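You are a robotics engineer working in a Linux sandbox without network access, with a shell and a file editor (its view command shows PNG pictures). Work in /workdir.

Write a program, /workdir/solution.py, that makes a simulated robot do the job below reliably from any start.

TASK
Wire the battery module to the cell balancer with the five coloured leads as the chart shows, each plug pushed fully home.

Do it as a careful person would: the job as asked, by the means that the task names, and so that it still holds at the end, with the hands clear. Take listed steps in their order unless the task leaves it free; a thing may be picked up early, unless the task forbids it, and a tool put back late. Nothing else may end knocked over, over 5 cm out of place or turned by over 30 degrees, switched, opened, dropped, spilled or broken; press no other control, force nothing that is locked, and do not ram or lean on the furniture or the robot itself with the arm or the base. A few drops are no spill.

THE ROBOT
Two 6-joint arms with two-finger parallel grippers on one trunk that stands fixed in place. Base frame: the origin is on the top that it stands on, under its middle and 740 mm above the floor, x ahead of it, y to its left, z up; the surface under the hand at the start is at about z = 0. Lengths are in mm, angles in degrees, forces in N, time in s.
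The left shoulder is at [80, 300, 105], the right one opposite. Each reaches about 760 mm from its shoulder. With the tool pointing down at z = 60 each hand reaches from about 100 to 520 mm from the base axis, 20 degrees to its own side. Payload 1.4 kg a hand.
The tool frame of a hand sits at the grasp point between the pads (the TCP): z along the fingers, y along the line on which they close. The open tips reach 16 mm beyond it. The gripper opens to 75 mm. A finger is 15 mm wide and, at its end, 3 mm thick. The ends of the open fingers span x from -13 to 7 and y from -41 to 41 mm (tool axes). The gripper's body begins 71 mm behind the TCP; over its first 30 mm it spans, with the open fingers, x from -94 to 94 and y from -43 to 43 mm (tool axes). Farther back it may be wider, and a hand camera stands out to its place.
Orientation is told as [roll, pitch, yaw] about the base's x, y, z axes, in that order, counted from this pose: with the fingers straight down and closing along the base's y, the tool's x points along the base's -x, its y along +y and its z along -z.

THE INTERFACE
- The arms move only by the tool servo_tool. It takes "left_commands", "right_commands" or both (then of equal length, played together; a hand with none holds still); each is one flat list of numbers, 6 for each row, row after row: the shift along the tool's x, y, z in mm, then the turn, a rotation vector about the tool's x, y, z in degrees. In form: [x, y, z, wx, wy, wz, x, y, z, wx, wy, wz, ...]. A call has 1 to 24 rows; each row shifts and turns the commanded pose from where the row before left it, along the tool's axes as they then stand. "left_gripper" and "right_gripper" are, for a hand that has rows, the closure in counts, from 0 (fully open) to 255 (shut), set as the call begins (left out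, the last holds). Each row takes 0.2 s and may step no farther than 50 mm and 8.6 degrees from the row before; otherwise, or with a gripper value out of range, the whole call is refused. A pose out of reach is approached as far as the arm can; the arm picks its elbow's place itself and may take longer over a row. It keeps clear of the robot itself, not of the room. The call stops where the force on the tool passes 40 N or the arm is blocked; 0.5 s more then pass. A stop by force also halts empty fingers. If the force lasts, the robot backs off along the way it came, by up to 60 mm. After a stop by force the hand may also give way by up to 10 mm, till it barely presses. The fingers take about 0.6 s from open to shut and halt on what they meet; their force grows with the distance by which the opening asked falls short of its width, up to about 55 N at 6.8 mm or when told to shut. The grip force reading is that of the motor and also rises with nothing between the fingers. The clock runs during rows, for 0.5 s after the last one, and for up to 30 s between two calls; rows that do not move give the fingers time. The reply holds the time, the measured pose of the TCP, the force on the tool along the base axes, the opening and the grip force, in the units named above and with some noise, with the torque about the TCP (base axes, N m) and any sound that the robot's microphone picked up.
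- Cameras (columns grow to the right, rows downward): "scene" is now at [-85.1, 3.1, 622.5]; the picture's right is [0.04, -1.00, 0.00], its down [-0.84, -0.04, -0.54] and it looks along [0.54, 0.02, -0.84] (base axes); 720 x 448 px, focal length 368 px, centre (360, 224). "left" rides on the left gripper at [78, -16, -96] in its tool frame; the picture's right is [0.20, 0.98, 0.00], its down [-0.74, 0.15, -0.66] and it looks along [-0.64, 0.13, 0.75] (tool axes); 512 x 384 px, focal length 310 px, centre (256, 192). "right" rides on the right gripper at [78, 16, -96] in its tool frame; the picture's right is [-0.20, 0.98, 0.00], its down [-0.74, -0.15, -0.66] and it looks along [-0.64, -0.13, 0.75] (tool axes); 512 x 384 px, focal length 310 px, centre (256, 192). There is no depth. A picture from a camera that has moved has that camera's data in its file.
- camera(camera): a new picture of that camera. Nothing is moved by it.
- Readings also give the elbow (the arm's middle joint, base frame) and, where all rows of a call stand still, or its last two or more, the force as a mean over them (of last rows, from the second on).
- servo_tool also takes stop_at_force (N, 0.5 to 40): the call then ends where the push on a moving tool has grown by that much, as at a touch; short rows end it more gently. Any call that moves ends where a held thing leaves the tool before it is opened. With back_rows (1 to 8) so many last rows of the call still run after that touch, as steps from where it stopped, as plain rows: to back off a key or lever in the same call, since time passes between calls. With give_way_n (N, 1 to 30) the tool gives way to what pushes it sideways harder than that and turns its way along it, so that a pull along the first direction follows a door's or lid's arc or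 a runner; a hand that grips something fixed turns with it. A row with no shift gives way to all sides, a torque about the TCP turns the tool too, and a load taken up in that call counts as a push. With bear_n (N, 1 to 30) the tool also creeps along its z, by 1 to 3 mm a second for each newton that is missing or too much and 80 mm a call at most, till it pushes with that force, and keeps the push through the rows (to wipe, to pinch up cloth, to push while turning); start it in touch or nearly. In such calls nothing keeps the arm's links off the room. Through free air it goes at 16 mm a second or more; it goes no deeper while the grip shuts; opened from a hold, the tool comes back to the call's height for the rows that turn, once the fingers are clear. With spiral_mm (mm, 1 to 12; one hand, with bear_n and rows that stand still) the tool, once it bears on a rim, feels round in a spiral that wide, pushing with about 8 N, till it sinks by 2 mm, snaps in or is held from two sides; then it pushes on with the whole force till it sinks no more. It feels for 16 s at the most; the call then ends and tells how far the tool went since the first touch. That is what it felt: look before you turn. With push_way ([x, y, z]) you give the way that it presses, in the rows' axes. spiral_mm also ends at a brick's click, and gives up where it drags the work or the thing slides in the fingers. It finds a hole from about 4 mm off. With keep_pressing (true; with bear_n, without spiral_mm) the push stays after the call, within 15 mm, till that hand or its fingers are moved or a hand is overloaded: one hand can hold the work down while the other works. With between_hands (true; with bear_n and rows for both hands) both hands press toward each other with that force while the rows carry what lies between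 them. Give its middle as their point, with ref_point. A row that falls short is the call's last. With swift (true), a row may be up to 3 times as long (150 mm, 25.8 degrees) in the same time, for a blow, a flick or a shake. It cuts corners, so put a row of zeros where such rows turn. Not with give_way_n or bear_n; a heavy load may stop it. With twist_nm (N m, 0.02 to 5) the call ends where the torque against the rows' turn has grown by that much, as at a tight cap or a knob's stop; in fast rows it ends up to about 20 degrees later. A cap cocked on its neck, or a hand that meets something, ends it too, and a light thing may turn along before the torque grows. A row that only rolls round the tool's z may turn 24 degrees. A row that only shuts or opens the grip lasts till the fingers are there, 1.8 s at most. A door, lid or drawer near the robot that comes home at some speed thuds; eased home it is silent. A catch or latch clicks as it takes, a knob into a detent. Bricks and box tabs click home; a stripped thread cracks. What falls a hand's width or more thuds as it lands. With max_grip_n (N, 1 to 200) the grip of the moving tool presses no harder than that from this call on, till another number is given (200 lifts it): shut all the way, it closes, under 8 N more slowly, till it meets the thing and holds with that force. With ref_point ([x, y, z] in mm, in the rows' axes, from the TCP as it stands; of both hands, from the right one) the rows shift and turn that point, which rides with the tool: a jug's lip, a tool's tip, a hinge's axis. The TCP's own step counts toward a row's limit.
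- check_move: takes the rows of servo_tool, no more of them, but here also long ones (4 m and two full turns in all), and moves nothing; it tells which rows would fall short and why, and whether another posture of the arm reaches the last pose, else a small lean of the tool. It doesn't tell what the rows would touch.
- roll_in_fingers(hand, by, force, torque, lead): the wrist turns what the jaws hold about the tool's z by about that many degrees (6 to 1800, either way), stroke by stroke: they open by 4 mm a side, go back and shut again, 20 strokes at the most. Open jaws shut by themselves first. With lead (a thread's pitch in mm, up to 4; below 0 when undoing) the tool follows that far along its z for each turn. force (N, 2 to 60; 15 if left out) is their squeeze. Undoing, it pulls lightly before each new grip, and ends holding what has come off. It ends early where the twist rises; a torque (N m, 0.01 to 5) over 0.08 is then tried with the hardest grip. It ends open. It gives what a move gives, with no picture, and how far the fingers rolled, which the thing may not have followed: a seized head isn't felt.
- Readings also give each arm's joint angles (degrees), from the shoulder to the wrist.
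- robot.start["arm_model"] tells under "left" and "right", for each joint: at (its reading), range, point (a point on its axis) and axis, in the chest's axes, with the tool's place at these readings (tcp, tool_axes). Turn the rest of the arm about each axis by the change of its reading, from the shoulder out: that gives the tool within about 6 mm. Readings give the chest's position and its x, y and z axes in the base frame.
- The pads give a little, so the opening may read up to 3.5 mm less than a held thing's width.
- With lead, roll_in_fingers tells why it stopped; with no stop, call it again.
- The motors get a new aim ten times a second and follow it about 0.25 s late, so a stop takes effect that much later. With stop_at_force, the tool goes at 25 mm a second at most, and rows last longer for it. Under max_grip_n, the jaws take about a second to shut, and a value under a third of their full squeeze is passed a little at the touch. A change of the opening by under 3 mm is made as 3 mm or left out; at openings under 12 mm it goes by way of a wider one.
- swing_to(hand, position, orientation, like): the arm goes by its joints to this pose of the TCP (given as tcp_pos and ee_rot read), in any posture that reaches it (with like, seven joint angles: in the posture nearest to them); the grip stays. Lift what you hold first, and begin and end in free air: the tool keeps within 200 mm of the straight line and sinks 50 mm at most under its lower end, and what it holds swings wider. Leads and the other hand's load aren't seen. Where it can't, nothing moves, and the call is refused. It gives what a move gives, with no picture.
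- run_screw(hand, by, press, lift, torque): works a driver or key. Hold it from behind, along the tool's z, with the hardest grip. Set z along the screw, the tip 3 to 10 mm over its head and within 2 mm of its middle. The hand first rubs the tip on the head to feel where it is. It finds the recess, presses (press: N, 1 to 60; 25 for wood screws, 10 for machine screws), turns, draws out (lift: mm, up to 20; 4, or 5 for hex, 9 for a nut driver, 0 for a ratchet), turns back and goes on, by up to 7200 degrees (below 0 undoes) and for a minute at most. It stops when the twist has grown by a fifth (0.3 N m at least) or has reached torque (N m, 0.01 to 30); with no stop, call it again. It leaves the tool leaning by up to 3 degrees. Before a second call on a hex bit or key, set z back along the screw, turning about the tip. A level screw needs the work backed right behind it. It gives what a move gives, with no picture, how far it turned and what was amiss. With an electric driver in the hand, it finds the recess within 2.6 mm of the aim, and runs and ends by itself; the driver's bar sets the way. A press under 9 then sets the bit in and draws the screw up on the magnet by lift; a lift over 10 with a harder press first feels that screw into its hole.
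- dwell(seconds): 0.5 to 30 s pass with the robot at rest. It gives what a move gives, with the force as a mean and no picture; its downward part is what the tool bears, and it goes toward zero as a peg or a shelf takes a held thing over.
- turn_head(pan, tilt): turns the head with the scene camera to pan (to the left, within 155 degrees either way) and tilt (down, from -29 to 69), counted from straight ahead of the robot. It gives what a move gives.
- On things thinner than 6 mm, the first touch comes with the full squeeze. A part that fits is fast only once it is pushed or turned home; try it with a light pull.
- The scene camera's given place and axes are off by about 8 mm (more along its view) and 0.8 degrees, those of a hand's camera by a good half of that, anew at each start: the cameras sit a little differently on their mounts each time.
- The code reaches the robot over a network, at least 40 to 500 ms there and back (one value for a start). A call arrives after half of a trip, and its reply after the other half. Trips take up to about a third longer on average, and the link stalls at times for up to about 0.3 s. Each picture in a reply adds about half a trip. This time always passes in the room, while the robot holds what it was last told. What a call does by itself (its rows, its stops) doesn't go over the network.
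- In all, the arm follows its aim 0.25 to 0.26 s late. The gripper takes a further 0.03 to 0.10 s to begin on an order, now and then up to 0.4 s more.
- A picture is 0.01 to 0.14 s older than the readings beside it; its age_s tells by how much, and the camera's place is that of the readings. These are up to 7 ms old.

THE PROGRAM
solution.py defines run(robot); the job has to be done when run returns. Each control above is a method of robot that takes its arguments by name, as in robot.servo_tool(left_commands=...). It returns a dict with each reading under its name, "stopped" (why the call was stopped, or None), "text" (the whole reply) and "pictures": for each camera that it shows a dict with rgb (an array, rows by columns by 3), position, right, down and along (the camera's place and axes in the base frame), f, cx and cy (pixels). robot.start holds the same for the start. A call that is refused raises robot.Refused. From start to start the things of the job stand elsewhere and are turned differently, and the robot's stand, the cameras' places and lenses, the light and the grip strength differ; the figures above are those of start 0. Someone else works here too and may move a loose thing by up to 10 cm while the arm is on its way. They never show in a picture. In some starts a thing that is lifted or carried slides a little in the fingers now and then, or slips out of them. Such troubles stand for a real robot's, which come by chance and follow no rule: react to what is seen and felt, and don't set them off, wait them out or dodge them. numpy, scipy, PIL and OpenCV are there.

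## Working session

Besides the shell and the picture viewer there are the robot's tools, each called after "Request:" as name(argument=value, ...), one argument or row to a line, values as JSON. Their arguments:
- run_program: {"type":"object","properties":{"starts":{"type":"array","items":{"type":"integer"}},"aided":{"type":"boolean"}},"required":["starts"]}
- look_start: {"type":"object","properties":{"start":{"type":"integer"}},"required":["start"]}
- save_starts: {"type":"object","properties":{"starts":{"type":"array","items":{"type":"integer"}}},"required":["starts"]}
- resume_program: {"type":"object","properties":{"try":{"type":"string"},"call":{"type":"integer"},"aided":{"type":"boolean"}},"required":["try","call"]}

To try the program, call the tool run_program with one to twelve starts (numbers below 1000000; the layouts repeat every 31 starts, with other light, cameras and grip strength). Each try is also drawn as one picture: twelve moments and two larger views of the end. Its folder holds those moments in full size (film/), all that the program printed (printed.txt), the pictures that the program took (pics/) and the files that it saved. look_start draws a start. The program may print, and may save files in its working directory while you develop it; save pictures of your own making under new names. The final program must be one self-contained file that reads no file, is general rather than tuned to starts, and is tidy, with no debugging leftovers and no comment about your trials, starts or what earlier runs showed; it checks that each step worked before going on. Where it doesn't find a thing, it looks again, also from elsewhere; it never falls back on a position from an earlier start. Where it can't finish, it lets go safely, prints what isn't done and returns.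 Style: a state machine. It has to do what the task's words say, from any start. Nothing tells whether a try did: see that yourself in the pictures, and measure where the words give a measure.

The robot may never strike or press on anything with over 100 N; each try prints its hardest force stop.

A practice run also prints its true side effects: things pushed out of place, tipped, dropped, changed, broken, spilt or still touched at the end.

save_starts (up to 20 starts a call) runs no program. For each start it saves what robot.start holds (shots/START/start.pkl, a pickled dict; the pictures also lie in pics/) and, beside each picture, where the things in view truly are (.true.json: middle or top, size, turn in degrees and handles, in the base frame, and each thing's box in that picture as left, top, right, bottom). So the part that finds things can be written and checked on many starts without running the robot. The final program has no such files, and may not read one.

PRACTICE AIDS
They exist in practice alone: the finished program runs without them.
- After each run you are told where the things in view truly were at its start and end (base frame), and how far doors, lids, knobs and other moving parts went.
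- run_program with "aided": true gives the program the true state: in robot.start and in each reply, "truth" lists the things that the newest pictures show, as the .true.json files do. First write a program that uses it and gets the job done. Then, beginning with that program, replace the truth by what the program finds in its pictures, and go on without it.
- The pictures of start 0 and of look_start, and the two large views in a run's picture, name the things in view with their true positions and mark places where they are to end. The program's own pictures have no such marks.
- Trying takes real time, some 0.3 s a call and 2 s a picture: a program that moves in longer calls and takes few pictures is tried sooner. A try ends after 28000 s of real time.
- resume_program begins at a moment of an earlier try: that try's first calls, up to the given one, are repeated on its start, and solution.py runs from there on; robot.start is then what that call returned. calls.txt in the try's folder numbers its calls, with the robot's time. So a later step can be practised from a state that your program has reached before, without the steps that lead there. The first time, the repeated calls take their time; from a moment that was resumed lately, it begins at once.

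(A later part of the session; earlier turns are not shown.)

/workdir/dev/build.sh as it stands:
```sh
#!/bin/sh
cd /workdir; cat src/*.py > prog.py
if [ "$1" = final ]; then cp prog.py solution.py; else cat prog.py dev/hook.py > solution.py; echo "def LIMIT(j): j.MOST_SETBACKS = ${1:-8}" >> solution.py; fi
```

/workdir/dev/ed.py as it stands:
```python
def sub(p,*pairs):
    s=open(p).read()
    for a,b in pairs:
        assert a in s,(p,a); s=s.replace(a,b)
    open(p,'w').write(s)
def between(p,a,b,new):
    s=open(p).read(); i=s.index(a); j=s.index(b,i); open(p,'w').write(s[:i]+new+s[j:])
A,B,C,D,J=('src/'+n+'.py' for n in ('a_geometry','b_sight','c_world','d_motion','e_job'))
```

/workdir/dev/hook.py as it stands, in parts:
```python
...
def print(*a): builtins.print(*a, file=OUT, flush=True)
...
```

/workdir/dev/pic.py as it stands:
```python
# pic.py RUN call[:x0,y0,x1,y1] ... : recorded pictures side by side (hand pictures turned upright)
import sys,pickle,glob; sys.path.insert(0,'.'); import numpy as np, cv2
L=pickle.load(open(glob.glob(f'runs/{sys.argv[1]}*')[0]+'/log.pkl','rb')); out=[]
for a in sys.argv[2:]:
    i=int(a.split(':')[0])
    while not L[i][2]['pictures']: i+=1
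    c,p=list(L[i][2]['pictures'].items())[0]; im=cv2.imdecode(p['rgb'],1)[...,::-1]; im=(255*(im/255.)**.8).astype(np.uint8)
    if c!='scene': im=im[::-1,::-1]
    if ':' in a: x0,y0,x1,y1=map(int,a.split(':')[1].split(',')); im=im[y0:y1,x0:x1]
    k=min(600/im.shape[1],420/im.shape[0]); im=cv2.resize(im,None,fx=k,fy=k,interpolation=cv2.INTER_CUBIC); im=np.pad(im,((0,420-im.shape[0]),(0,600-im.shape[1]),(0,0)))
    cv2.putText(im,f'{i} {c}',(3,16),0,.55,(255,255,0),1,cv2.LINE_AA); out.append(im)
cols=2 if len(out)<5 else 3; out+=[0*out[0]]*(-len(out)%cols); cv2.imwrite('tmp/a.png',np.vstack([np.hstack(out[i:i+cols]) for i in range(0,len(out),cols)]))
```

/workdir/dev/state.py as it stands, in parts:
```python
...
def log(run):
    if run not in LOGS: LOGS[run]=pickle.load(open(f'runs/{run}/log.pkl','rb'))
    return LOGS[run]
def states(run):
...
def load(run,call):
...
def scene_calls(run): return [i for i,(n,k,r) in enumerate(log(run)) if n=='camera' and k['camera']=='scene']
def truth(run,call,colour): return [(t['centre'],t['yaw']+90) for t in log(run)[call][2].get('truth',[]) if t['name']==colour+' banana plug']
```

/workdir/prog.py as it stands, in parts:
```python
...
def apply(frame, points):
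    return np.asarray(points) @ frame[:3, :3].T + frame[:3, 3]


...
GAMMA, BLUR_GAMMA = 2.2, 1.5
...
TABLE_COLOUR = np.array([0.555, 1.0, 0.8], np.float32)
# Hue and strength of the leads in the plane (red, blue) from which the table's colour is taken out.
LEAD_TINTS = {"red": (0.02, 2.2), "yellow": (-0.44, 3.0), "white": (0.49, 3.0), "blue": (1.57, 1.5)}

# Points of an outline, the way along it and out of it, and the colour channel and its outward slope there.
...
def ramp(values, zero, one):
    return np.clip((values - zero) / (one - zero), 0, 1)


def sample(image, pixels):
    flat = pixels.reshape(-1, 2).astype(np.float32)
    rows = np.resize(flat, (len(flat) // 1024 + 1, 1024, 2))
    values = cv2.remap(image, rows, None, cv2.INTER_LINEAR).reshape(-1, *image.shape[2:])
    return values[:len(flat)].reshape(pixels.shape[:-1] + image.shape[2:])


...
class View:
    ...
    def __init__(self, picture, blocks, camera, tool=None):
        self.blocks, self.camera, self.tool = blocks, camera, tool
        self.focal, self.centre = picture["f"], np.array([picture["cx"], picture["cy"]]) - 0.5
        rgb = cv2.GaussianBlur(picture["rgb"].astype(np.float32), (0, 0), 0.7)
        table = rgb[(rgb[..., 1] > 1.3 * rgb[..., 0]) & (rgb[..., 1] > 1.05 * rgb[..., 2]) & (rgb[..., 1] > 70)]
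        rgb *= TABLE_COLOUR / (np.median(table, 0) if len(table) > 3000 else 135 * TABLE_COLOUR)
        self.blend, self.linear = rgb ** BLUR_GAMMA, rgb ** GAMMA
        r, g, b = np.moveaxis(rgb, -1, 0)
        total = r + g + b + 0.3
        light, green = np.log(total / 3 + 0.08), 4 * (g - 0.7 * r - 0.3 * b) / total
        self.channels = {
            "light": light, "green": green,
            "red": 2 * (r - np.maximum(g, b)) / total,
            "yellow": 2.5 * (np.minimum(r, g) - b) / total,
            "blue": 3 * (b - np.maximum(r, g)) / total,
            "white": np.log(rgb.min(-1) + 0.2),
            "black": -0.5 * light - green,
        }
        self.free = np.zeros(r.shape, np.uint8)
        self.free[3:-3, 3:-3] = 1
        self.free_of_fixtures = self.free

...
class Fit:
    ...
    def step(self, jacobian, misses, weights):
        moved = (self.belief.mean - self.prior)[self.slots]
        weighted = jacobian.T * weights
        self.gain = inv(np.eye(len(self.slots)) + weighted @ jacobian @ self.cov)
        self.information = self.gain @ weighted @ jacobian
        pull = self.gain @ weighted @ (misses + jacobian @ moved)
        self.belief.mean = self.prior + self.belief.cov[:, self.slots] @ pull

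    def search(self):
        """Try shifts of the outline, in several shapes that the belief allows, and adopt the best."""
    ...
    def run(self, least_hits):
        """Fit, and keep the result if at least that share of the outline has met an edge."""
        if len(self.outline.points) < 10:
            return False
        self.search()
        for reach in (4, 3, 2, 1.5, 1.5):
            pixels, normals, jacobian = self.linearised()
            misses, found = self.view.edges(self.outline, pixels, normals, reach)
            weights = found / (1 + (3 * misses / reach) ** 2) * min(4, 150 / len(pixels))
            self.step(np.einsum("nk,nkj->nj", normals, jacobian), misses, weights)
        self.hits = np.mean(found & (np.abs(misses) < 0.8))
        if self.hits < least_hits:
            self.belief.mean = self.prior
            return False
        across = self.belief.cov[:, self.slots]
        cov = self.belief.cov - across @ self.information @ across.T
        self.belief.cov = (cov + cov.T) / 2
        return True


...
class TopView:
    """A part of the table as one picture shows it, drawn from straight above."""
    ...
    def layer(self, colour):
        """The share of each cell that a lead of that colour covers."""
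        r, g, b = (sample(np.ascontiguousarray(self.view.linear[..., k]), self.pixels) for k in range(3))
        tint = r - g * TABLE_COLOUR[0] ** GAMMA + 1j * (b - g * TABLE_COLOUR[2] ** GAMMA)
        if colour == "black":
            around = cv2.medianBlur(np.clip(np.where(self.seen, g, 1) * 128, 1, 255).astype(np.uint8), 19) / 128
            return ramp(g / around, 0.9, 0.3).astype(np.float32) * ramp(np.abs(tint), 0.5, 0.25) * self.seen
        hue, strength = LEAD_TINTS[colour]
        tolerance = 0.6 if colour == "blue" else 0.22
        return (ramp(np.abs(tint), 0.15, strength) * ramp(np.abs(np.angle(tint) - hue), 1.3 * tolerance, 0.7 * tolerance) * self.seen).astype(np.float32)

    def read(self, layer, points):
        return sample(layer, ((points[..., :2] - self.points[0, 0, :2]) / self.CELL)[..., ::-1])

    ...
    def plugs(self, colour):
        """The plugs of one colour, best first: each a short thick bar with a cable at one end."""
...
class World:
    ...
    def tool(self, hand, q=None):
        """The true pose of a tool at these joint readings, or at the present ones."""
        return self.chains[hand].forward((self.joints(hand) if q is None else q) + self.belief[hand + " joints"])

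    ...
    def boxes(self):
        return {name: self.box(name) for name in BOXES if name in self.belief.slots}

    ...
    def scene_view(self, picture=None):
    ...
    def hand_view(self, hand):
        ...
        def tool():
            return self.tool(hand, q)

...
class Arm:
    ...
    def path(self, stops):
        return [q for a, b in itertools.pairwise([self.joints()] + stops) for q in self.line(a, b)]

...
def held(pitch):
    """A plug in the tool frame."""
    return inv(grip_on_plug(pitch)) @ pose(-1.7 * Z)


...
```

```bash
cd /workdir && sed -n '171,262p' runs/019_start12/out.txt | sed -E 's/ +/ /g; s/\[ /[/g' | cut -c1-150; echo ......; sed -n '439,475p' runs/019_start12/out.txt | sed -E 's/ +/ /g; s/\[ /[/g' | cut -c1-150;  python3 dev/pic.py 019_start12 93 111 114 254 257 283
```

```text
[94] t=143.9 approach
 move n=23 at [368.4 -68.7 73.8] err [2. -1.1 -1.5] 
 fit[96] module n=111 hits=0.93 ok d=[-2.4 1. -1.7] [0.2 0.7 -0.2]
 fit[96] balancer n=85 hits=0.87 ok d=[0.6 0.1 -0. ] [-0. -0.2 -0. ]
 plugs red 0.93(405 -36 6 h30) 0.71(451 52 6 h15) 0.53(344 23 6 h-165)
 fit[96] plug n=46 hits=0.80 ok d=[-0.3 -1.1 -3. ] [0. 9.6 0.2]
 lying err [5.4 -0.1 -1.5] -3.5
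 err [5.4 -0.1 -1.5] -3.5 w 23.6 [0. -1.2 -0.4] [9.5 0.3]
[96] t=151.7 grasp
 move n=9 at [383.2 -47.9 43.1] err [0.3 0.2 -0.2] 
 fit[98] plug n=50 hits=0.56 ok d=[0.6 -1. 1.9] [0. 2.7 0.2]
 lying err [4.6 -0. -1.8] -3.1
 creep err [-0.8 0.9 1.5] 
 creep err [-0.3 0.5 -0.3] 
 creep err [0.4 -0.3 3.1] 
 tip [3.5 171.8 -33.4] true [-0.8 170.2 -38.2] p13 h32 w 10.6 [0. 0. 0.] [0. 0.]
[102] t=160.9 lift
 move n=5 at [381.5 -49.2 79.5] err [-1. -1.4 -5.5] 
[103] t=162.7 shed
[103] t=162.7 carry
 move n=2 at [381.5 -57.8 79.8] err [1.4 0.2 0.2] 
 move n=2 at [377.3 -80.4 81.2] err [0.7 0.2 1.1] 
 move n=2 at [374. -112.4 82.3] err [2.2 -0.8 1.5] 
 move n=2 at [368.5 -146.2 82.9] err [2. -0.9 1.5] 
 move n=2 at [362.2 -176. 83. ] err [0.5 0.3 0.9] 
 move n=2 at [358.7 -198.1 82.4] err [0.6 0.8 -0.1] 
 move n=2 at [357.2 -207.1 83.5] err [0.4 0.6 0.8] 
 fit[111] plug n=26 hits=0.42 REJ d=[0. -0. 0.] [0. 0. 0.]
 fit[111] plug n=26 hits=0.31 REJ d=[0. -0. 0.] [0. 0. 0.]
 fit[111] balancer n=119 hits=0.83 ok d=[-0.7 -0.6 -3.2] [0.4 0.8 -0.5]
 looked tip [-19.3 1.4 39.6] true [-25.4 3.9 32.7] p9 h4
 tip [-19.3 1.4 39.6] true [-25.4 3.9 32.7] p9 h4 w 10.6 [0. 0. 0.] [0. 0.]
[111] t=170.9 enter
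 move n=6 at [360.9 -207.5 47.4] err [-1. -0.3 -0.7] tip [-17.1 -0.3 -0.6] true [-23.4 -0.1 -5.8] p10 h2
 fit[113] plug n=26 hits=0.54 REJ d=[0. 0. 0.] [0. 0. 0.]
 fit[113] plug n=26 hits=0.42 REJ d=[0. 0. 0.] [0. 0. 0.]
 fit[113] balancer n=101 hits=0.82 ok d=[-0.3 1.8 -0.6] [0.1 0.4 0.3]
 looked tip [-17.3 -2. -0.1] true [-23.4 -0.1 -5.8] p10 h2
 creep err [0.4 0.5 0.7] tip [-8.5 0.5 1. ] true [-15.5 2.4 -4.8] p10 h3
 fit[115] plug n=26 hits=0.23 REJ d=[0. 0. 0.] [0. 0. 0.]
 fit[115] plug n=26 hits=0.31 REJ d=[0. 0. 0.] [0. 0. 0.]
 fit[115] balancer n=97 hits=0.79 ok d=[0.2 0.1 -0.2] [0. 0.1 0. ]
 looked tip [-8.8 0.4 1.2] true [-15.5 2.4 -4.8] p10 h3
 creep err [0.7 -0.1 1.2] tip [-3.3 -0.1 1.5] true [-9.5 2.4 -4.8] p10 h3
 creep err [-0.9 -0.4 -2.6] tip [7.1 -0.4 -2.3] true [0.5 0.9 -8.2] p11 h2
 push (4, 0, 0) tip [8. -1.4 -2.4] true [0.5 1.9 -8.2] p11 h2 F [-10.2, -0.7, 0.0] bend [-4.6 2.1]
 push (10, 0, 0) tip [9.5 -2.9 -2.5] true [0.4 1.9 -9.7] p12 h2 F [-20.7, -0.1, 1.7] bend [-11. 5.1]
 move n=2 at [371.3 -211.5 46.5] err [1.4 -1. 1.3] tip [-6.6 -3.5 -1.2] true [-13.5 0.4 -7.2] p11 h3
 feel (0, 0.3) False tip [-10.1 -3.5 -1.2] true [-13.5 0.4 -7.2] p11 h3
 move n=5 at [365.3 -209.3 47.8] err [-0. -1.2 -0.3] tip [-16.1 -1.1 -0.2] true [-18.5 -0.1 -6.2] p11 h2
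 fit[122] plug n=26 hits=0.31 REJ d=[-0. 0. 0.] [0. 0. 0.]
 fit[122] plug n=26 hits=0.23 REJ d=[-0. 0. 0.] [0. 0. 0.]
 fit[122] balancer n=99 hits=0.84 ok d=[0.2 -0.1 0.1] [0. -0. 0.]
 looked tip [-16.3 -0.9 -0.2] true [-18.5 -0.1 -6.2] p11 h2
 creep err [0. 1. -0.7] tip [-9. 1. -0.4] true [-11.5 1.9 -6.2] p11 h2
 fit[124] plug n=26 hits=0.27 REJ d=[0. -0. 0.] [0. 0. 0.]
 fit[124] plug n=26 hits=0.38 REJ d=[0. -0. 0.] [0. 0. 0.]
 fit[124] balancer n=97 hits=0.80 ok d=[0. -0. -0.3] [0. 0. 0.]
 looked tip [-9. 1. -0.2] true [-11.5 1.9 -6.2] p11 h2
 creep err [0.9 0.4 1.5] tip [-3.1 0.4 1.8] true [-5.5 2.4 -3.8] p10 h3
 creep err [-4.4 -0.1 -4.1] tip [3.6 0. -3.8] true [0.4 1.9 -9.7] p12 h2
 push (4, 0, 0) tip [4.8 -1.9 -3.3] true [0.4 1.9 -10.7] p12 h2 F [-10.0, -0.4, -0.1] bend [-5.1 1.7]
 push (10, 0, 0) tip [5.9 -2. -3.5] true [0.4 2.9 -10.7] p12 h2 F [-17.2, -0.4, 1.1] bend [-11. 4.6]
 move n=2 at [371.6 -210.4 45.5] err [-1.7 -0.4 0.3] tip [-9.8 -2.3 -2.6] true [-12.5 0.9 -9.2] p11 h2
 feel (0, 0.3) False tip [-12.5 -2.3 -2.6] true [-12.5 0.9 -9.2] p11 h2
 move n=5 at [367.7 -209.5 49.5] err [-0.4 -1.3 -0.4] tip [-16.4 -1.3 1.8] true [-16.5 -0.1 -4.2] p11 h2
 fit[131] plug n=26 hits=0.23 REJ d=[-0. -0. 0.] [0. 0. 0.]
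 fit[131] plug n=26 hits=0.31 REJ d=[-0. -0. 0.] [0. 0. 0.]
 fit[131] balancer n=99 hits=0.81 ok d=[0.1 0.1 0.3] [0. -0.1 0. ]
 looked tip [-16.5 -1.4 1.6] true [-16.5 -0.1 -4.2] p11 h2
 creep err [-0.7 0.7 0.2] tip [-9.7 0.7 2.4] true [-9.5 1.9 -4.2] p11 h2
 fit[133] plug n=26 hits=0.12 REJ d=[0. -0. -0.] [0. 0. 0.]
 fit[133] plug n=26 hits=0.31 REJ d=[0. -0. -0.] [0. 0. 0.]
 fit[133] balancer n=95 hits=0.85 ok d=[0.1 0.2 -0.1] [-0. -0. 0.1]
 looked tip [-9.8 0.5 2.4] true [-9.5 1.9 -4.2] p11 h2
 creep err [-0.8 0.3 -0.3] tip [-4.8 0.3 1.9] true [-4.5 1.9 -4.2] p11 h2
 creep err [-7.2 0.7 -5.5] tip [0.8 0.8 -3.3] true [0.4 2.9 -9.7] p12 h2
 push (4, 0, 0) tip [1.9 0.8 -4.9] true [0.4 3.9 -11.7] p12 h2 F [-12.2, -1.2, 0.3] bend [-5.1 2.7]
 push (10, 0, 0) tip [3.3 -0.2 -5.4] true [0.3 4.5 -12.2] p13 h1 F [-20.4, -1.8, 2.4] bend [-11. 5.4]
 move n=2 at [373.9 -207.1 43.4] err [-1. 1.2 -1.9] tip [-10.1 1.2 -4.4] true [-10.5 4.4 -11.2] p11 h3
 feel (0, 2.2) False tip [-10.7 1.2 -4.4] true [-10.5 4.4 -11.2] p11 h3
 move n=5 at [370. -208.9 46. ] err [1.5 -0.7 -0.1] tip [-14.5 -1. -1.7] true [-13.4 -0.1 -7.8] p10 h2
 fit[140] plug n=26 hits=0.27 REJ d=[0. 0. 0.] [0. 0. 0.]
 fit[140] plug n=26 hits=0.31 REJ d=[0. 0. 0.] [0. 0. 0.]
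 fit[140] balancer n=99 hits=0.85 ok d=[-0.1 0.1 -0.2] [0. 0. 0.]
 looked tip [-14.4 -1.1 -1.5] true [-13.4 -0.1 -7.8] p10 h2
 creep err [0.8 0.7 1.1] tip [-8.2 0.7 -0.5] true [-7.5 2.4 -6.8] p10 h3
 fit[142] plug n=26 hits=0.19 REJ d=[0. -0. 0.] [0. 0. 0.]
 fit[142] plug n=26 hits=0.42 REJ d=[0. -0. 0.] [0. 0. 0.]
 fit[142] balancer n=95 hits=0.81 ok d=[0.2 0.1 0.1] [0. -0. 0.]
 looked tip [-8.4 0.6 -0.6] true [-7.5 2.4 -6.8] p10 h3
 creep err [0.6 0.3 1.7] tip [-3.4 0.3 0.1] true [-2.5 2.4 -5.8] p10 h3
......
[243] t=334.1 carry
 move n=2 at [296.2 -0.6 163.5] err [-0.6 -0.4 -0. ] 
 move n=2 at [301.1 -16. 157.5] err [-0.6 -0.3 0.2] 
 move n=2 at [308.2 -38.5 147.5] err [-0.6 0.2 -0.8] 
 move n=2 at [316. -67.2 136.4] err [-1.4 -0.8 -1. ] 
 move n=2 at [325.3 -96.2 124.5] err [-1.5 0.4 -0.9] 
 move n=2 at [335.2 -126.6 111.4] err [-0.9 0.3 -2. ] 
 move n=2 at [343.7 -155.3 101.1] err [-1. -0.6 -1.4] 
 move n=2 at [350.4 -177.4 92.1] err [-1.5 0.2 -1.4] 
 move n=2 at [355.4 -192.6 86.2] err [-1.3 0.5 -1.1] 
 move n=2 at [357.9 -197.8 84.4] err [-0.6 1.1 -0.7] 
 fit[254] plug n=26 hits=0.08 REJ d=[0. 0. -0.] [0. 0. 0.]
 fit[254] plug n=26 hits=0.15 REJ d=[0. 0. -0.] [0. 0. 0.]
 fit[254] balancer n=126 hits=0.72 ok d=[-0.3 -2.2 1.5] [0.1 -0.2 -0.5]
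 looked tip [-19.6 3.2 32.9] true [-27. 0.7 28.3] p14 h-7
 tip [-19.6 3.2 32.9] true [-27. 0.7 28.3] p14 h-7 w 10.8 [0. 0. 0.] [0. 0.]
[254] t=345.8 enter
 move n=6 at [364.3 -197. 50.3] err [2.3 2.1 0. ] tip [-13.6 2.4 0.6] true [-20.9 -0.3 -3.2] p13 h-7
 fit[256] plug n=26 hits=0.08 REJ d=[0. 0. -0.] [0. 0. 0.]
 fit[256] plug n=26 hits=0.31 REJ d=[0. 0. -0.] [0. 0. 0.]
 fit[256] balancer n=100 hits=0.80 ok d=[0. -0. -0.2] [-0. -0. -0.1]
 looked tip [-13.5 2.3 0.7] true [-20.9 -0.3 -3.2] p13 h-7
 creep err [0.9 0.2 1.9] tip [-8.1 0.2 2.2] true [-14.9 -2.3 -2.2] p13 h-7
 fit[258] plug n=26 hits=0.08 REJ d=[0. 0. -0.] [0. 0. 0.]
 fit[258] plug n=26 hits=0.23 REJ d=[0. 0. -0.] [0. 0. 0.]
 fit[258] balancer n=97 hits=0.82 ok d=[0.2 -0.2 0.1] [-0. -0. -0.1]
 looked tip [-8.2 0.4 2.2] true [-14.9 -2.3 -2.2] p13 h-7
 creep err [-2.2 -0.9 -2. ] tip [-6.2 -0.9 -1.7] true [-14. -3.7 -5.2] p13 h-8
 creep err [-0.6 -0.7 -0.3] tip [7.4 -0.7 0. ] true [-0.1 -3.7 -3.7] p14 h-8
 push (4, 0, 0) tip [8.1 -1. 0.5] true [-0.1 -3.7 -3.7] p14 h-8 F [-10.8, -1.0, 1.0] bend [-5.6 0.2]
 push (10, 0, 0) tip [9.1 -0.9 1. ] true [-0.2 -3.7 -4.1] p15 h-8 F [-17.6, 0.1, 2.6] bend [-13.1 1.4]
 move n=2 at [372.5 -200.5 52.3] err [2.5 -0.6 1.3] tip [-5.5 -1.4 2.1] true [-12.1 -5.7 -1.7] p14 h-8
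 feel (0, 0.3) False tip [-9. -1.4 2.1] true [-12.1 -5.7 -1.7] p14 h-8
 move n=5 at [366.4 -199.6 50.8] err [0.9 -0.4 0.5] tip [-15.1 -0.6 0.7] true [-18.1 -3.7 -3.7] p14 h-8
 fit[265] plug n=26 hits=0.04 REJ d=[0. -0. 0.] [0. 0. 0.]
 fit[265] plug n=26 hits=0.27 REJ d=[0. -0. 0.] [0. 0. 0.]
 fit[265] balancer n=99 hits=0.78 ok d=[-0.4 1. 0. ] [0. -0. 0.1]
```

View /workdir/tmp/a.png

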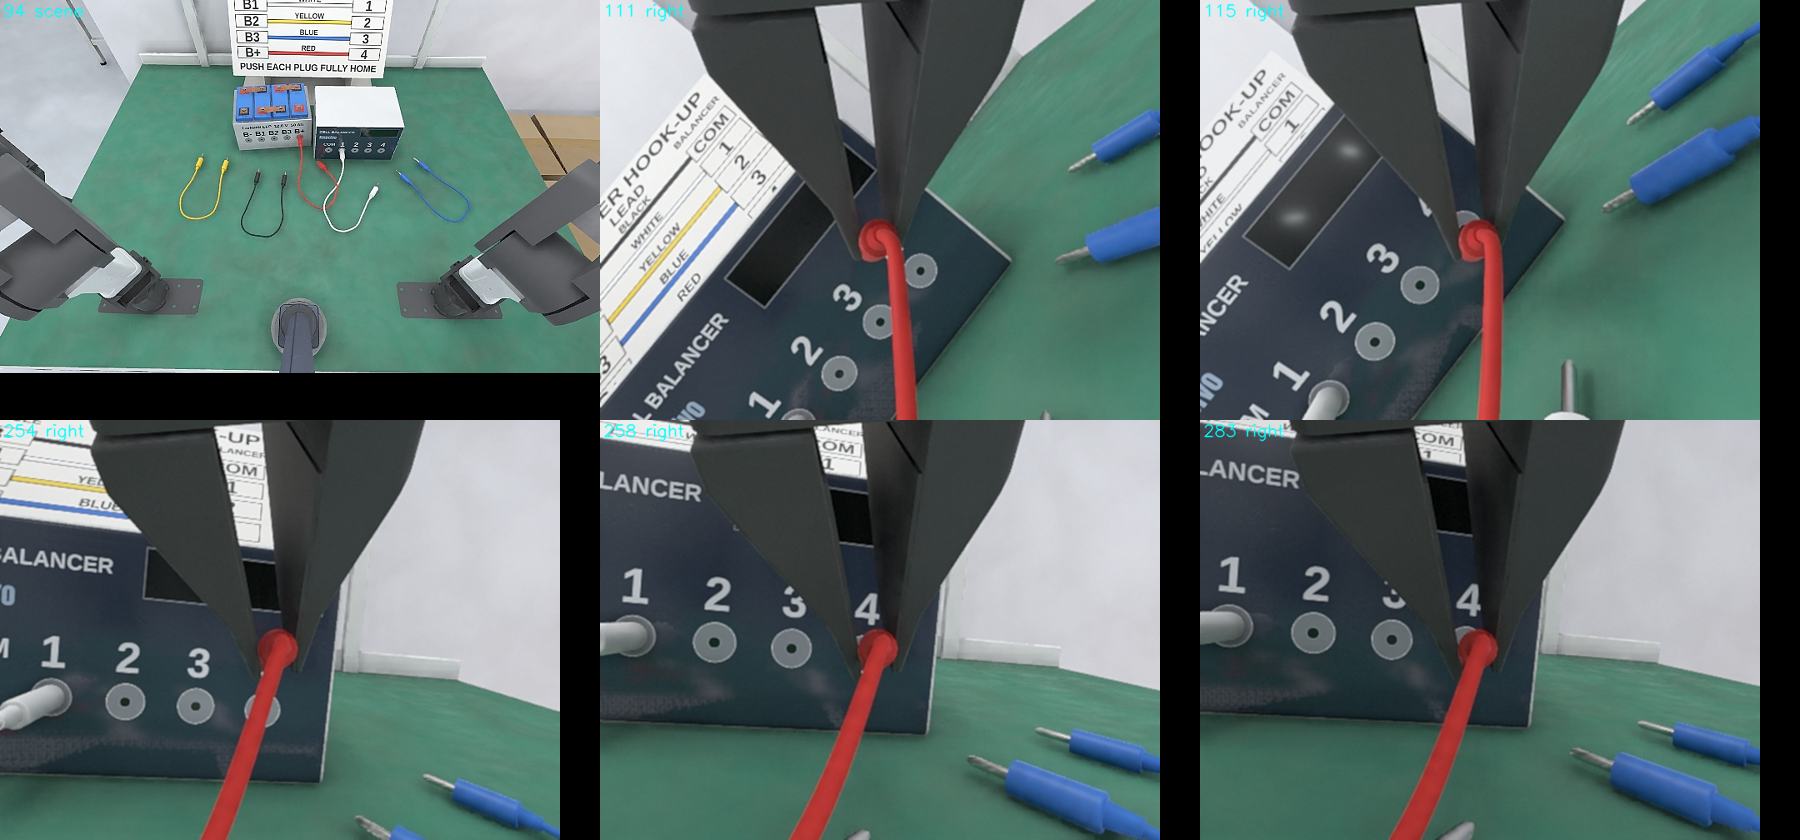

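```bash
cd /workdir && cat > tmp/t4.py <<'E'
import pickle,glob,numpy as np
from numpy.linalg import inv
np.set_printoptions(suppress=True,precision=1,linewidth=200)
rows=[]
for f in sorted(glob.glob('runs/01[569]*/rec.pkl')):
    R=pickle.load(open(f,'rb'))
    for r in R:
        if r['kind']=='lying' and r['tru'] is not None:
            t=np.degrees(-r['tru'][2,0]); b=np.degrees(-r['bel'][2,0]); e=(inv(r['tru'])@r['bel'])[:3,3]
            rows.append((f[5:-8],r['call'],r['state'],r['colour'],t,b,r['tru'][2,3]+40,e))
T=np.array([x[4] for x in rows if x[2]=='grasp']); print(len(T),np.histogram(T,np.arange(-15.5,17,2)))
for x in rows:
    if abs(x[4])>2.5 or abs(x[5])>2.5: print(x[0],x[1],x[2],x[3],f'true {x[4]:.0f} bel {x[5]:.1f} z {x[6]:.1f}',x[7])
E
python3 tmp/t4.py
```

```text
105 (array([ 0,  0,  1,  0,  0,  0,  0, 91,  4,  2,  0,  2,  0,  0,  3,  2]), array([-15.5, -13.5, -11.5,  -9.5,  -7.5,  -5.5,  -3.5,  -1.5,   0.5,   2.5,   4.5,   6.5,   8.5,  10.5,  12.5,  14.5,  16.5]))
015_start0 208 approach red true 3 bel 2.9 z 6.5 [ 2.8  0.5 -1.3]
015_start0 210 grasp red true 3 bel 3.3 z 6.5 [ 2.8  0.4 -1.4]
015_start0 263 approach blue true -0 bel 2.6 z 6.0 [ 0.5 -1.7 -0.8]
015_start3 203 approach blue true -0 bel 2.7 z 6.0 [ 1.2  0.5 -0.9]
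015_start3 205 grasp blue true -0 bel 2.7 z 6.0 [ 1.4  0.5 -1. ]
016_start12 226 grasp blue true -0 bel 2.6 z 6.0 [-0.4  1.1 -1. ]
016_start9 196 approach blue true 1 bel 2.7 z 5.8 [ 1.4  0.6 -0.7]
016_start9 198 grasp blue true 1 bel 3.1 z 5.8 [ 1.1  0.6 -0.6]
016_start9 273 approach red true 4 bel 4.6 z 6.3 [ 1.1  0.2 -1.7]
016_start9 275 grasp red true 4 bel 5.0 z 6.3 [ 0.9  0.2 -1.7]
019_start12 96 approach red true 14 bel 9.5 z 5.7 [ 5.4 -0.1 -1.5]
019_start12 98 grasp red true 14 bel 12.4 z 5.7 [ 4.6 -0.  -1.8]
019_start12 232 approach red true 14 bel 6.8 z 5.7 [ 5.7  4.8 -0.5]
019_start12 234 grasp red true 14 bel 6.8 z 5.7 [ 5.7  4.8 -0.5]
019_start12 234 grasp red true 14 bel 6.8 z 5.7 [ 5.7  4.8 -0.5]
019_start12 548 approach blue true -0 bel 2.5 z 6.0 [ 0.4  0.9 -0.9]
019_start2 292 approach white true -10 bel -5.1 z 10.6 [ 2.6 -0.2 -3.3]
019_start2 294 grasp white true -10 bel -7.2 z 10.6 [ 2.5 -0.1 -2.5]
019_start2 364 approach blue true -0 bel 3.4 z 6.0 [ 0.3  0.1 -1.1]
019_start2 366 grasp blue true -0 bel 3.3 z 6.0 [ 0.4  0.1 -1.2]
019_start9 246 approach black true 15 bel 5.7 z 19.5 [-34.6 -12.  -25.1]
019_start9 248 grasp black true 16 bel 5.7 z 19.4 [-32.2 -13.6 -24.9]
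019_start9 248 grasp black true 16 bel 5.7 z 19.4 [-32.2 -13.6 -24.9]
019_start9 315 approach black true 8 bel -0.7 z 5.7 [23.1 14.1  3.7]
019_start9 317 grasp black true 8 bel -0.7 z 5.7 [23.1 14.1  3.7]
019_start9 317 grasp black true 8 bel -0.7 z 5.7 [23.1 14.1  3.7]
019_start9 369 regrip black true -11 bel -0.0 z 10.8 [ 30.  -15.6  23.9]
019_start9 369 regrip black true -11 bel -0.0 z 10.8 [ 24.  -12.2  25.1]
019_start9 369 regrip black true -11 bel -0.0 z 10.8 [18.  -8.8 26.2]
019_start9 377 regrip black true -11 bel -0.0 z 10.8 [ 30.  -15.6  23.9]
019_start9 377 regrip black true -11 bel -0.0 z 10.8 [ 24.  -12.2  25.1]
019_start9 377 regrip black true -11 bel -0.0 z 10.8 [18.  -8.8 26.2]
```

```bash
cd /workdir && python3 dev/film.py 019_start2 0 420
```

```text
(no output)
```

View /workdir/tmp/a.png

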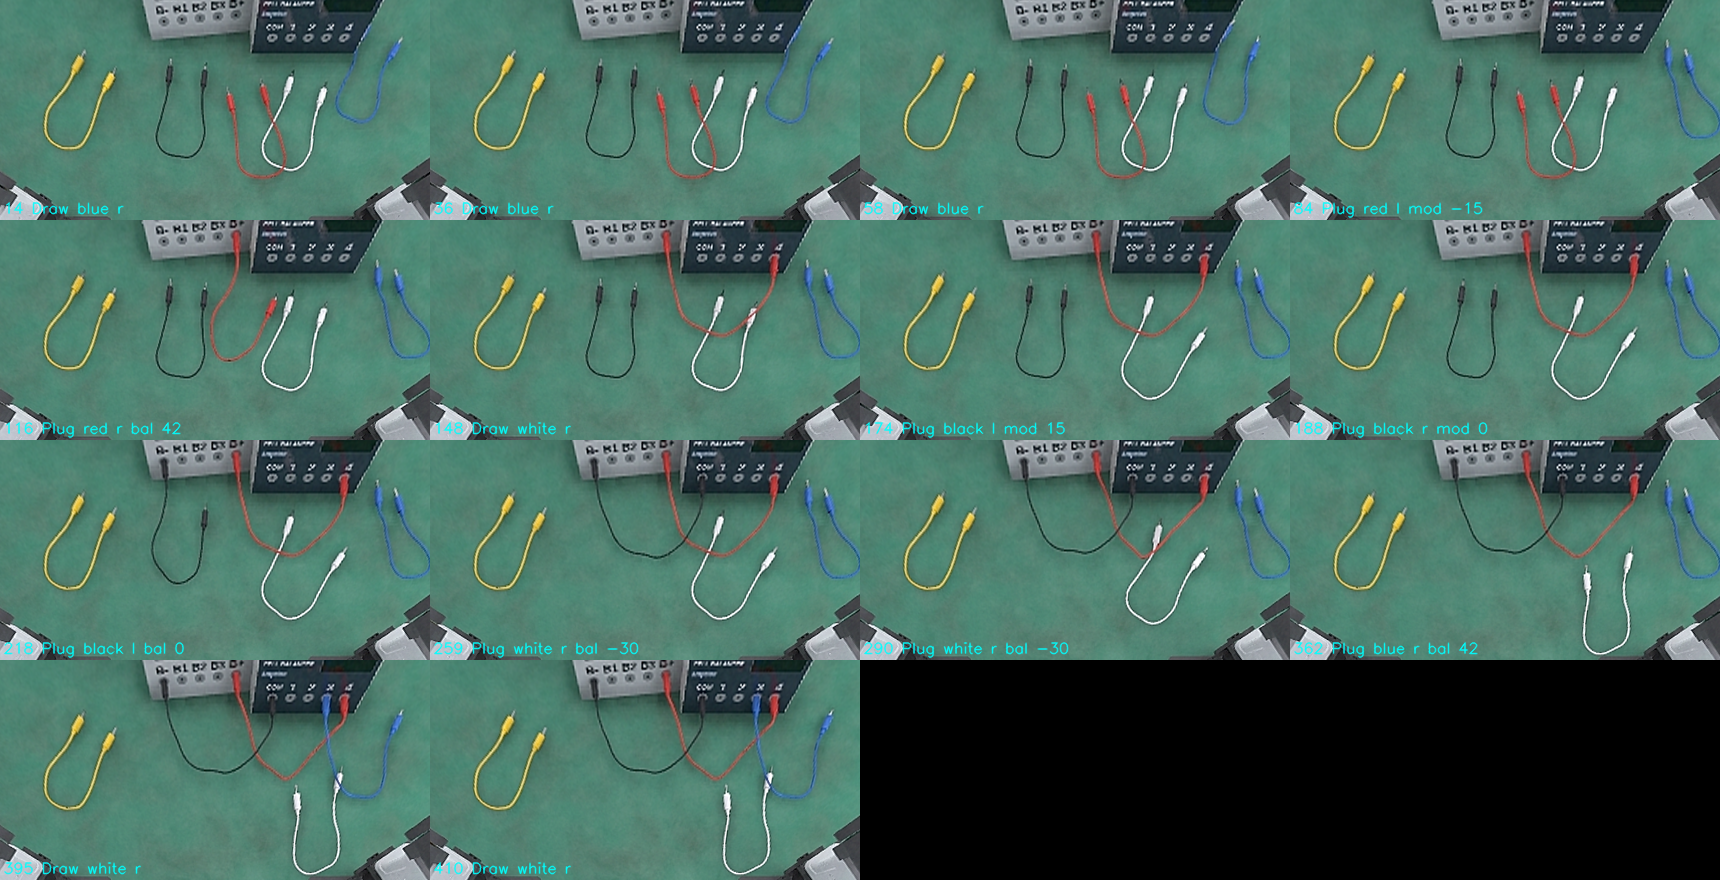

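View /workdir/tmp/layouts.png

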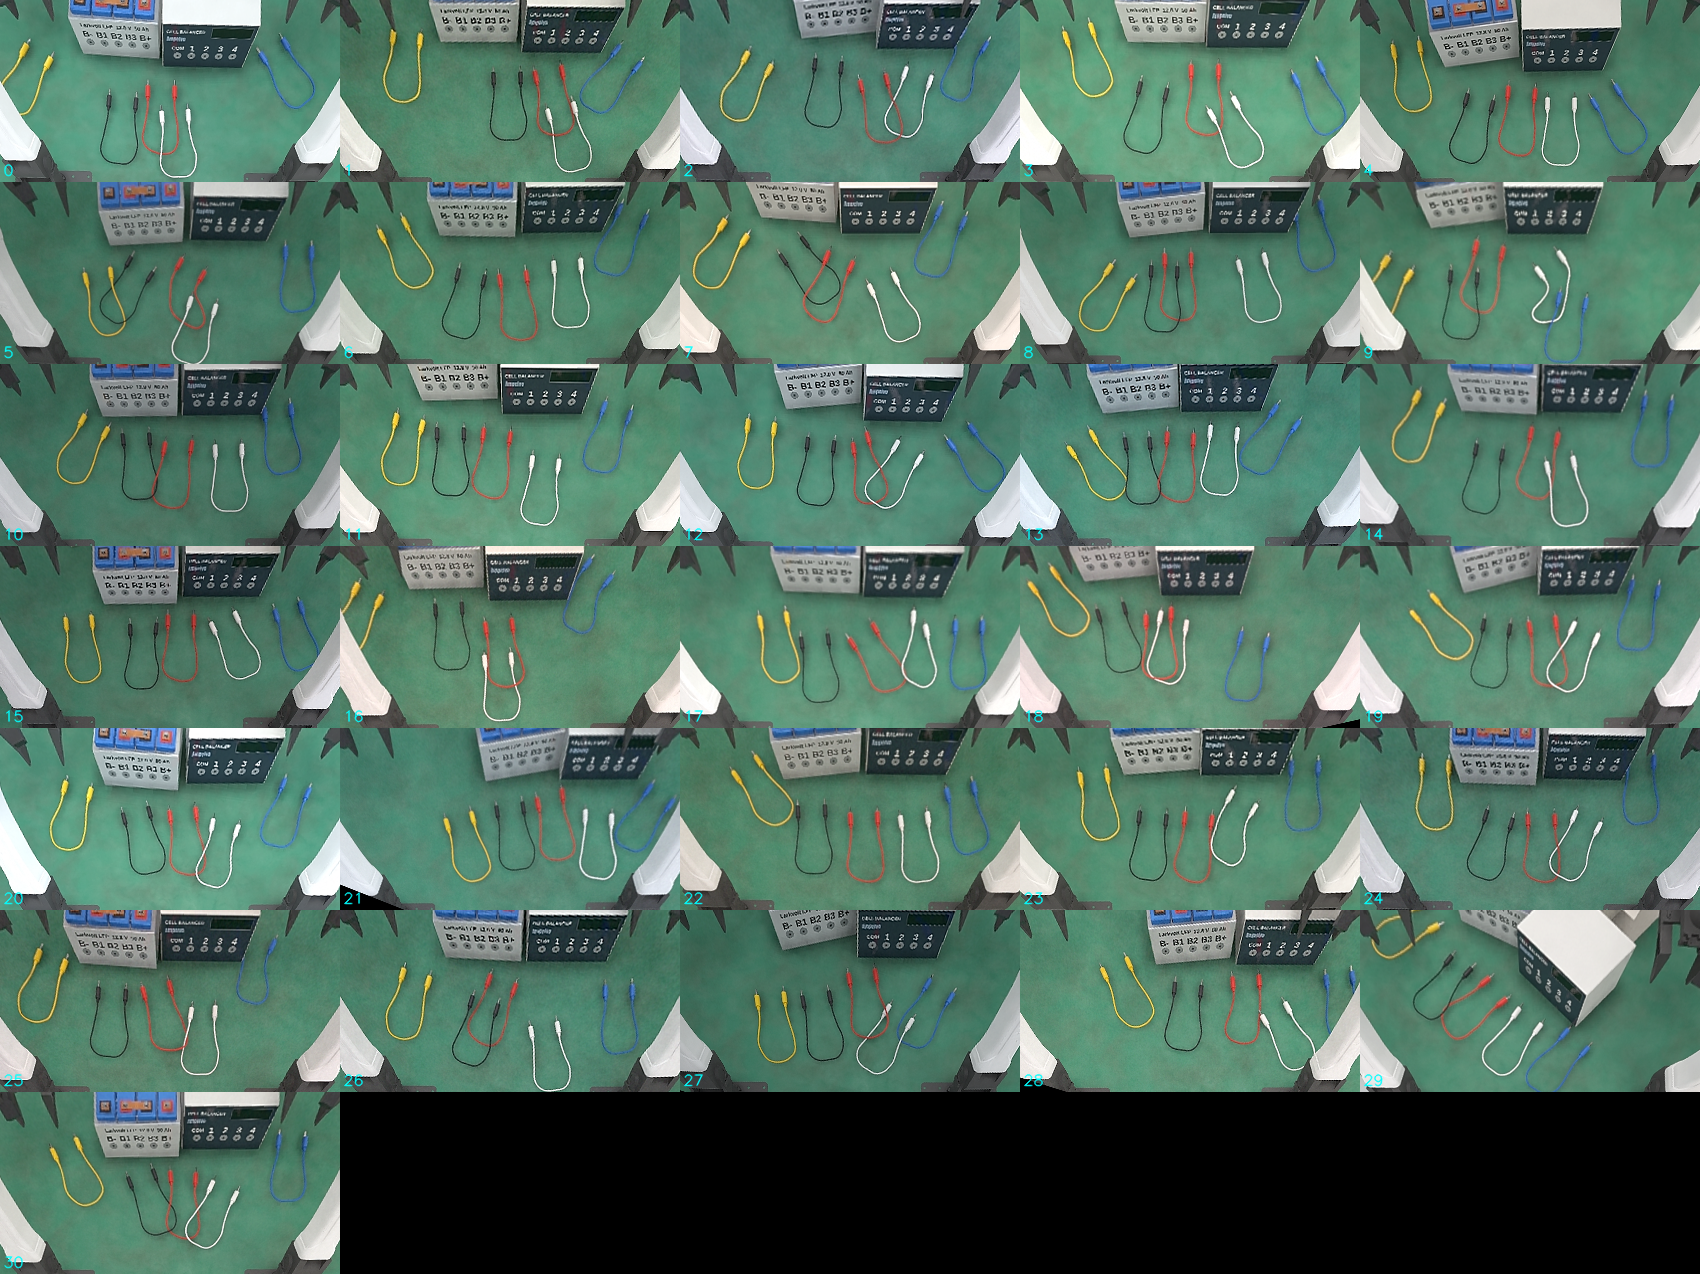

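```bash
cd /workdir && cat > tmp/e1.py <<'E'
import sys; sys.path.insert(0,'dev')
from ed import *
sub(B,
('''# Hue and strength of the leads in the plane (red, blue) from which the table's colour is taken out.
LEAD_TINTS = {"red": (0.02, 2.2), "yellow": (-0.44, 3.0), "white": (0.49, 3.0), "blue": (1.57, 1.5)}
''','''LEAD_COLOURS = {"red": (1.44, 0.35, 0.35), "yellow": (1.72, 1.43, 0.3), "white": (1.8, 1.8, 1.8), "blue": (0.39, 0.7, 1.3)}
'''),
('''def sample(image, pixels):''','''def tint_of(linear):
    """A colour with the table's colour taken out of it: what is left of red, and of blue as the imaginary part."""
    rest = linear - linear[..., 1:2] * TABLE_COLOUR ** GAMMA
    return rest[..., 0] + 1j * rest[..., 2]


def sample(image, pixels):'''),
('''        rgb *= TABLE_COLOUR / (np.median(table, 0) if len(table) > 3000 else 135 * TABLE_COLOUR)
''','''        gain = TABLE_COLOUR / (np.median(table, 0) if len(table) > 3000 else 135 * TABLE_COLOUR)
        rgb, self.brightest = rgb * gain, 250 * gain
'''),
('''        """Fit, and keep the result if at least that share of the outline has met an edge."""
        if len(self.outline.points) < 10:
            return False
''','''        """Fit, and tell which share of the outline has met an edge. If it is too small, the fit is undone and counts as 0."""
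        if len(self.outline.points) < 10:
            return 0
'''),
('''            self.belief.mean = self.prior
            return False
''','''            self.belief.mean = self.prior
            return 0
'''),
('''        self.belief.cov = (cov + cov.T) / 2
        return True
''','''        self.belief.cov = (cov + cov.T) / 2
        return self.hits
'''))
between(B,'''        r, g, b = (sample(np.ascontiguousarray(self.view.linear''','''    def read(self, layer''','''        linear = sample(self.view.linear, self.pixels)
        tint, green = tint_of(linear), linear[..., 1]
        if colour == "black":
            around = cv2.medianBlur(np.clip(np.where(self.seen, green, 1) * 128, 1, 255).astype(np.uint8), 19) / 128
            return (ramp(green / around, 0.9, 0.3) * ramp(np.abs(tint), 0.5, 0.25) * self.seen).astype(np.float32)
        true, overexposed = tint_of(np.minimum(LEAD_COLOURS[colour], [[np.inf] * 3, self.view.brightest]) ** GAMMA)
        hue, tolerance = np.angle(tint), 0.6 if colour == "blue" else 0.22
        off = np.abs(hue - np.clip(hue, *np.sort(np.angle([true, overexposed]))))
        return (ramp(np.abs(tint), 0.15, abs(overexposed)) * ramp(off, 1.3 * tolerance, 0.7 * tolerance) * self.seen).astype(np.float32)

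''')
sub(B,('''rgb * gain, 250 * gain''','''rgb * gain.astype(np.float32), 250 * gain'''))
E
python3 tmp/e1.py && sh dev/build.sh 16 && ls dev tmp | tr '\n' ' '; cat dev/opts.py | head -30
```

```text
dev: arch.py ba.py back.py build.sh calib1.py calib2.py col.py d3.py dims.py e1.py e2.py e3.py e4.py e5.py e6.py e7.py e8.py ed.py evalfit.py evalheld.py fake.py film.py fing.py fing2.py force.py gapq.py hook.py hull.py jl.py joint.py kin.py layouts.py lib0.py mkres.sh noise.py opts.py order.py pic.py pics.py plan.py plot.py probe.py probe_an.py prof.py prof2.py pushes.py quiet.py reach.py rect.py replay.py res17.py seg.sh snap.py state.py stats.py stiff.py sum.sh t_chart.py t_chart2.py t_layer.py t_plug.py t_scene.py task.py touch.py tq.py track.py  tmp: a.png b.png b1.png back.pkl bel.pkl boxes.pkl c.png e1.py edit1.py edit2.py edit3.py fing.npy layouts.png p.py p016.py p1.txt p2.txt replay.txt src_015 src_019 state_016_start12.pkl state_016_start2.pkl state_016_start6.pkl state_016_start9.pkl state_019_start9.pkl str.py t1.py t2.py t3.py t4.py x1.py # opts.py: per layout and socket, the best push per hand (lean:strength)
import sys,pickle; sys.path.insert(0,'.')
from prog import *
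import prog
BX=pickle.load(open('tmp/boxes.pkl','rb'))
def job_for(n):
    class R: start=pickle.load(open(f'shots/{n}/start.pkl','rb'))
    j=Job(R()); w=j.world
    for name,F in zip(('module','balancer'),BX[n]): w.belief.reset(name,(1,1,.01),(F[0,3],F[1,3],heading_of(F)))
    j.planner=Planner(w,j.arms,dict(black=0,white=1,yellow=2,blue=3,red=4)); return j
if __name__=='__main__':
  for n in range(31):
    j=job_for(n); line=f'{n:2d} '
    for box in BOXES:
        for row in ROWS:
            S=j.world.socket(box,row); cell=''
            for h,arm in j.arms.items():
                o=min(j.planner.ways_to_push(arm,S),default=None)
                if o:
                    q=arm.reaches(S@rolled(o[1])@inv(HELD),RELEASE_WIDTH,0); cell+=f'{h[0]}{np.degrees(o[1]):+.0f}:{arm.strength(q,S[:3,0],HELD[:3,3]):.0f}'
            line+=f'{cell:17s}'
        line+='|'
    print(line)
```

```bash
cd /workdir && cat > tmp/t5.py <<'E'
# detection merits, old against new layer, on recorded scene and approach pictures
import sys,re,importlib.util; sys.path.insert(0,'dev')
from state import *
import collections
OLD={"red": (0.02, 2.2), "yellow": (-0.44, 3.0), "white": (0.49, 3.0), "blue": (1.57, 1.5)}
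new_layer=TopView.layer
def old_layer(self,colour):
    if colour=='black': return new_layer(self,colour)
    tint=tint_of(sample(self.view.linear,self.pixels)); hue,strength=OLD[colour]; tol=.6 if colour=='blue' else .22
    return (ramp(np.abs(tint),.15,strength)*ramp(np.abs(np.angle(tint)-hue),1.3*tol,.7*tol)*self.seen).astype(np.float32)
res=collections.defaultdict(list); false=collections.Counter()
for run in ('016_start12','016_start2','016_start6','016_start9','019_start9'):
    L=log(run); txt=open(f'runs/{run}/out.txt').read()
    calls=[(c,None) for c in scene_calls(run)[1:7]]
    for m in re.finditer(r'\[(\d+)\] t=\S+ approach',txt):
        c=int(m[1])
        while L[c+1][0]!='camera': c+=1
        calls.append((c+1,L[c+1][1]['camera']))
    for c,hand in calls:
        if c not in states(run) or hand=='scene': continue
        j=load(run,c); w=j.world; w.holder=None
        v=w.hand_view(hand) if hand else w.scene_view(); at=w.tool(hand)[:2,3] if hand else None
        top=TopView(v,w.boxes(),*((at-110,at+130) if hand else ((60,-560),(700,560))))
        for col in OLD:
            T=[np.array(p[:2]) for p,h in truth(run,c,col) if p[2]<12]
            for k,f in enumerate((old_layer,new_layer)):
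                TopView.layer=f; S=[(s.merit,apply(s.frame,-9.5*X)[:2]) for s in top.plugs(col)]
                for t in T:
                    if hand and norm(t-at)>70: continue
                    res[bool(hand),col,k].append(max([m for m,p in S if norm(p-t)<14],default=0))
                false[bool(hand),col,k]+=sum(all(norm(p-t)>14 for t in T) for m,p in S)
for key in sorted(res): a=np.array(res[key]); print(key,len(a),'miss',(a==0).sum(),'p10 %.2f med %.2f'%tuple(np.percentile(a,[10,50])),'false',false[key])
E
python3 tmp/t5.py
```

```text
(False, 'blue', 0) 59 miss 6 p10 0.57 med 0.89 false 1
(False, 'blue', 1) 59 miss 6 p10 0.57 med 0.89 false 1
(False, 'red', 0) 42 miss 1 p10 0.73 med 0.83 false 1
(False, 'red', 1) 42 miss 1 p10 0.73 med 0.83 false 1
(False, 'white', 0) 57 miss 0 p10 0.75 med 0.85 false 1
(False, 'white', 1) 57 miss 0 p10 0.75 med 0.85 false 1
(False, 'yellow', 0) 60 miss 5 p10 0.87 med 0.90 false 5
(False, 'yellow', 1) 60 miss 5 p10 0.88 med 0.90 false 5
(True, 'blue', 0) 15 miss 4 p10 0.00 med 0.93 false 7
(True, 'blue', 1) 15 miss 4 p10 0.00 med 0.93 false 7
(True, 'red', 0) 11 miss 1 p10 0.92 med 0.95 false 17
(True, 'red', 1) 11 miss 1 p10 0.92 med 0.95 false 18
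(True, 'white', 0) 20 miss 6 p10 0.00 med 0.71 false 13
(True, 'white', 1) 20 miss 3 p10 0.00 med 0.87 false 17
(True, 'yellow', 0) 10 miss 1 p10 0.64 med 0.88 false 1
(True, 'yellow', 1) 10 miss 1 p10 0.65 med 0.88 false 1
```

```bash
cd /workdir && cat > tmp/t6.py <<'E'
import re,glob,pickle,numpy as np
from numpy.linalg import inv
import sys; sys.path.insert(0,'.'); import prog
for f in sorted(glob.glob('runs/01[569]*/out.txt')):
    out=[]; st=''; cur=None; last=None
    for l in open(f):
        m=re.match(r'\[(\d+)\] t=\S+ (\w+)',l)
        if m:
            st=m[2]
            if st=='carry': cur=[col,'']; out.append(cur)
            if st in('push_home',) and cur: cur[1]+='!'
        if '== TASK' in l: col=[w for w in l.split() if w in prog.COLOURS][0][:3]
        m=re.search(r'fit\[(\d+)\] plug n=(\d+) hits=(\S+) (\w+)',l)
        if m and st in('carry','enter'):
            ch=str(min(9,int(float(m[3])*10))) if m[4]=='ok' else '-'
            cur[1]=(cur[1][:-1] if last==m[1] else cur[1])+ch; last=m[1]
    print(f[5:-8],' '.join(a+':'+b for a,b in out))
T=[]
for f in sorted(glob.glob('runs/01[569]*/rec.pkl')):
    for r in pickle.load(open(f,'rb')):
        if r['kind']=='carry': s=inv(prog.held(prog.PITCH))@r['plug']; T.append((s[0,3],np.degrees(-s[2,0])))
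T=np.array(T); print(np.percentile(T,[0,2,10,50,90,98,100],axis=0).round(1).T)
E
python3 tmp/t6.py
```

```text
015_start0 red:978! bla:988! red:998! whi:898! bla:-66! whi:898! red:898! blu:987! blu:779! yel:787! yel:866!
015_start3 red:88989! whi:988! red:867! bla:99799! bla:6-6! whi:-69! blu:8-6! blu:989! yel:-67! yel:8-6!
016_start12 bla:987! red:989! bla:67-! whi:99998! whi: whi:798! blu:96687! blu:899! yel:888! yel:966!
016_start2 bla:-66! red:888! bla:-66! whi:988! whi:-----------------7------- whi: whi:677! red:6--! yel:776! yel:7--!! blu:777!!
016_start6 bla:888! red:787! bla:---! whi:888! blu:678!! yel:68678! red:866! whi:-86! blu:888!
016_start9 bla:7--66! bla:---! red:7888878! whi:976! blu:988! blu:777! red: red: yel:7777777887767777878787788 yel:67777777778777766! yel:87777777777!
019_start12 red:9899999! whi:967! red:------------------------- red:-------- bla:687676-! bla:778! whi:687! red:888! yel:877! yel:988! blu:898! blu:988!
019_start2 red:787! red:998! bla:888! bla:-----! whi:8 whi:6--76668767 blu:998! blu:888! yel:787! yel:867!
019_start6 red:887! whi:798! red:998! bla:988! bla:-6-! whi:-87! yel:899! yel:888! blu:989!
019_start9 red:787! red:877! bla:-87! whi:-97! bla:---- bla:---!
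[[-8.  -3.9 -2.4 -0.6  0.3  1.   1.2]
 [-1.1 -0.8 -0.   1.1  2.1  3.2  4.9]]
```

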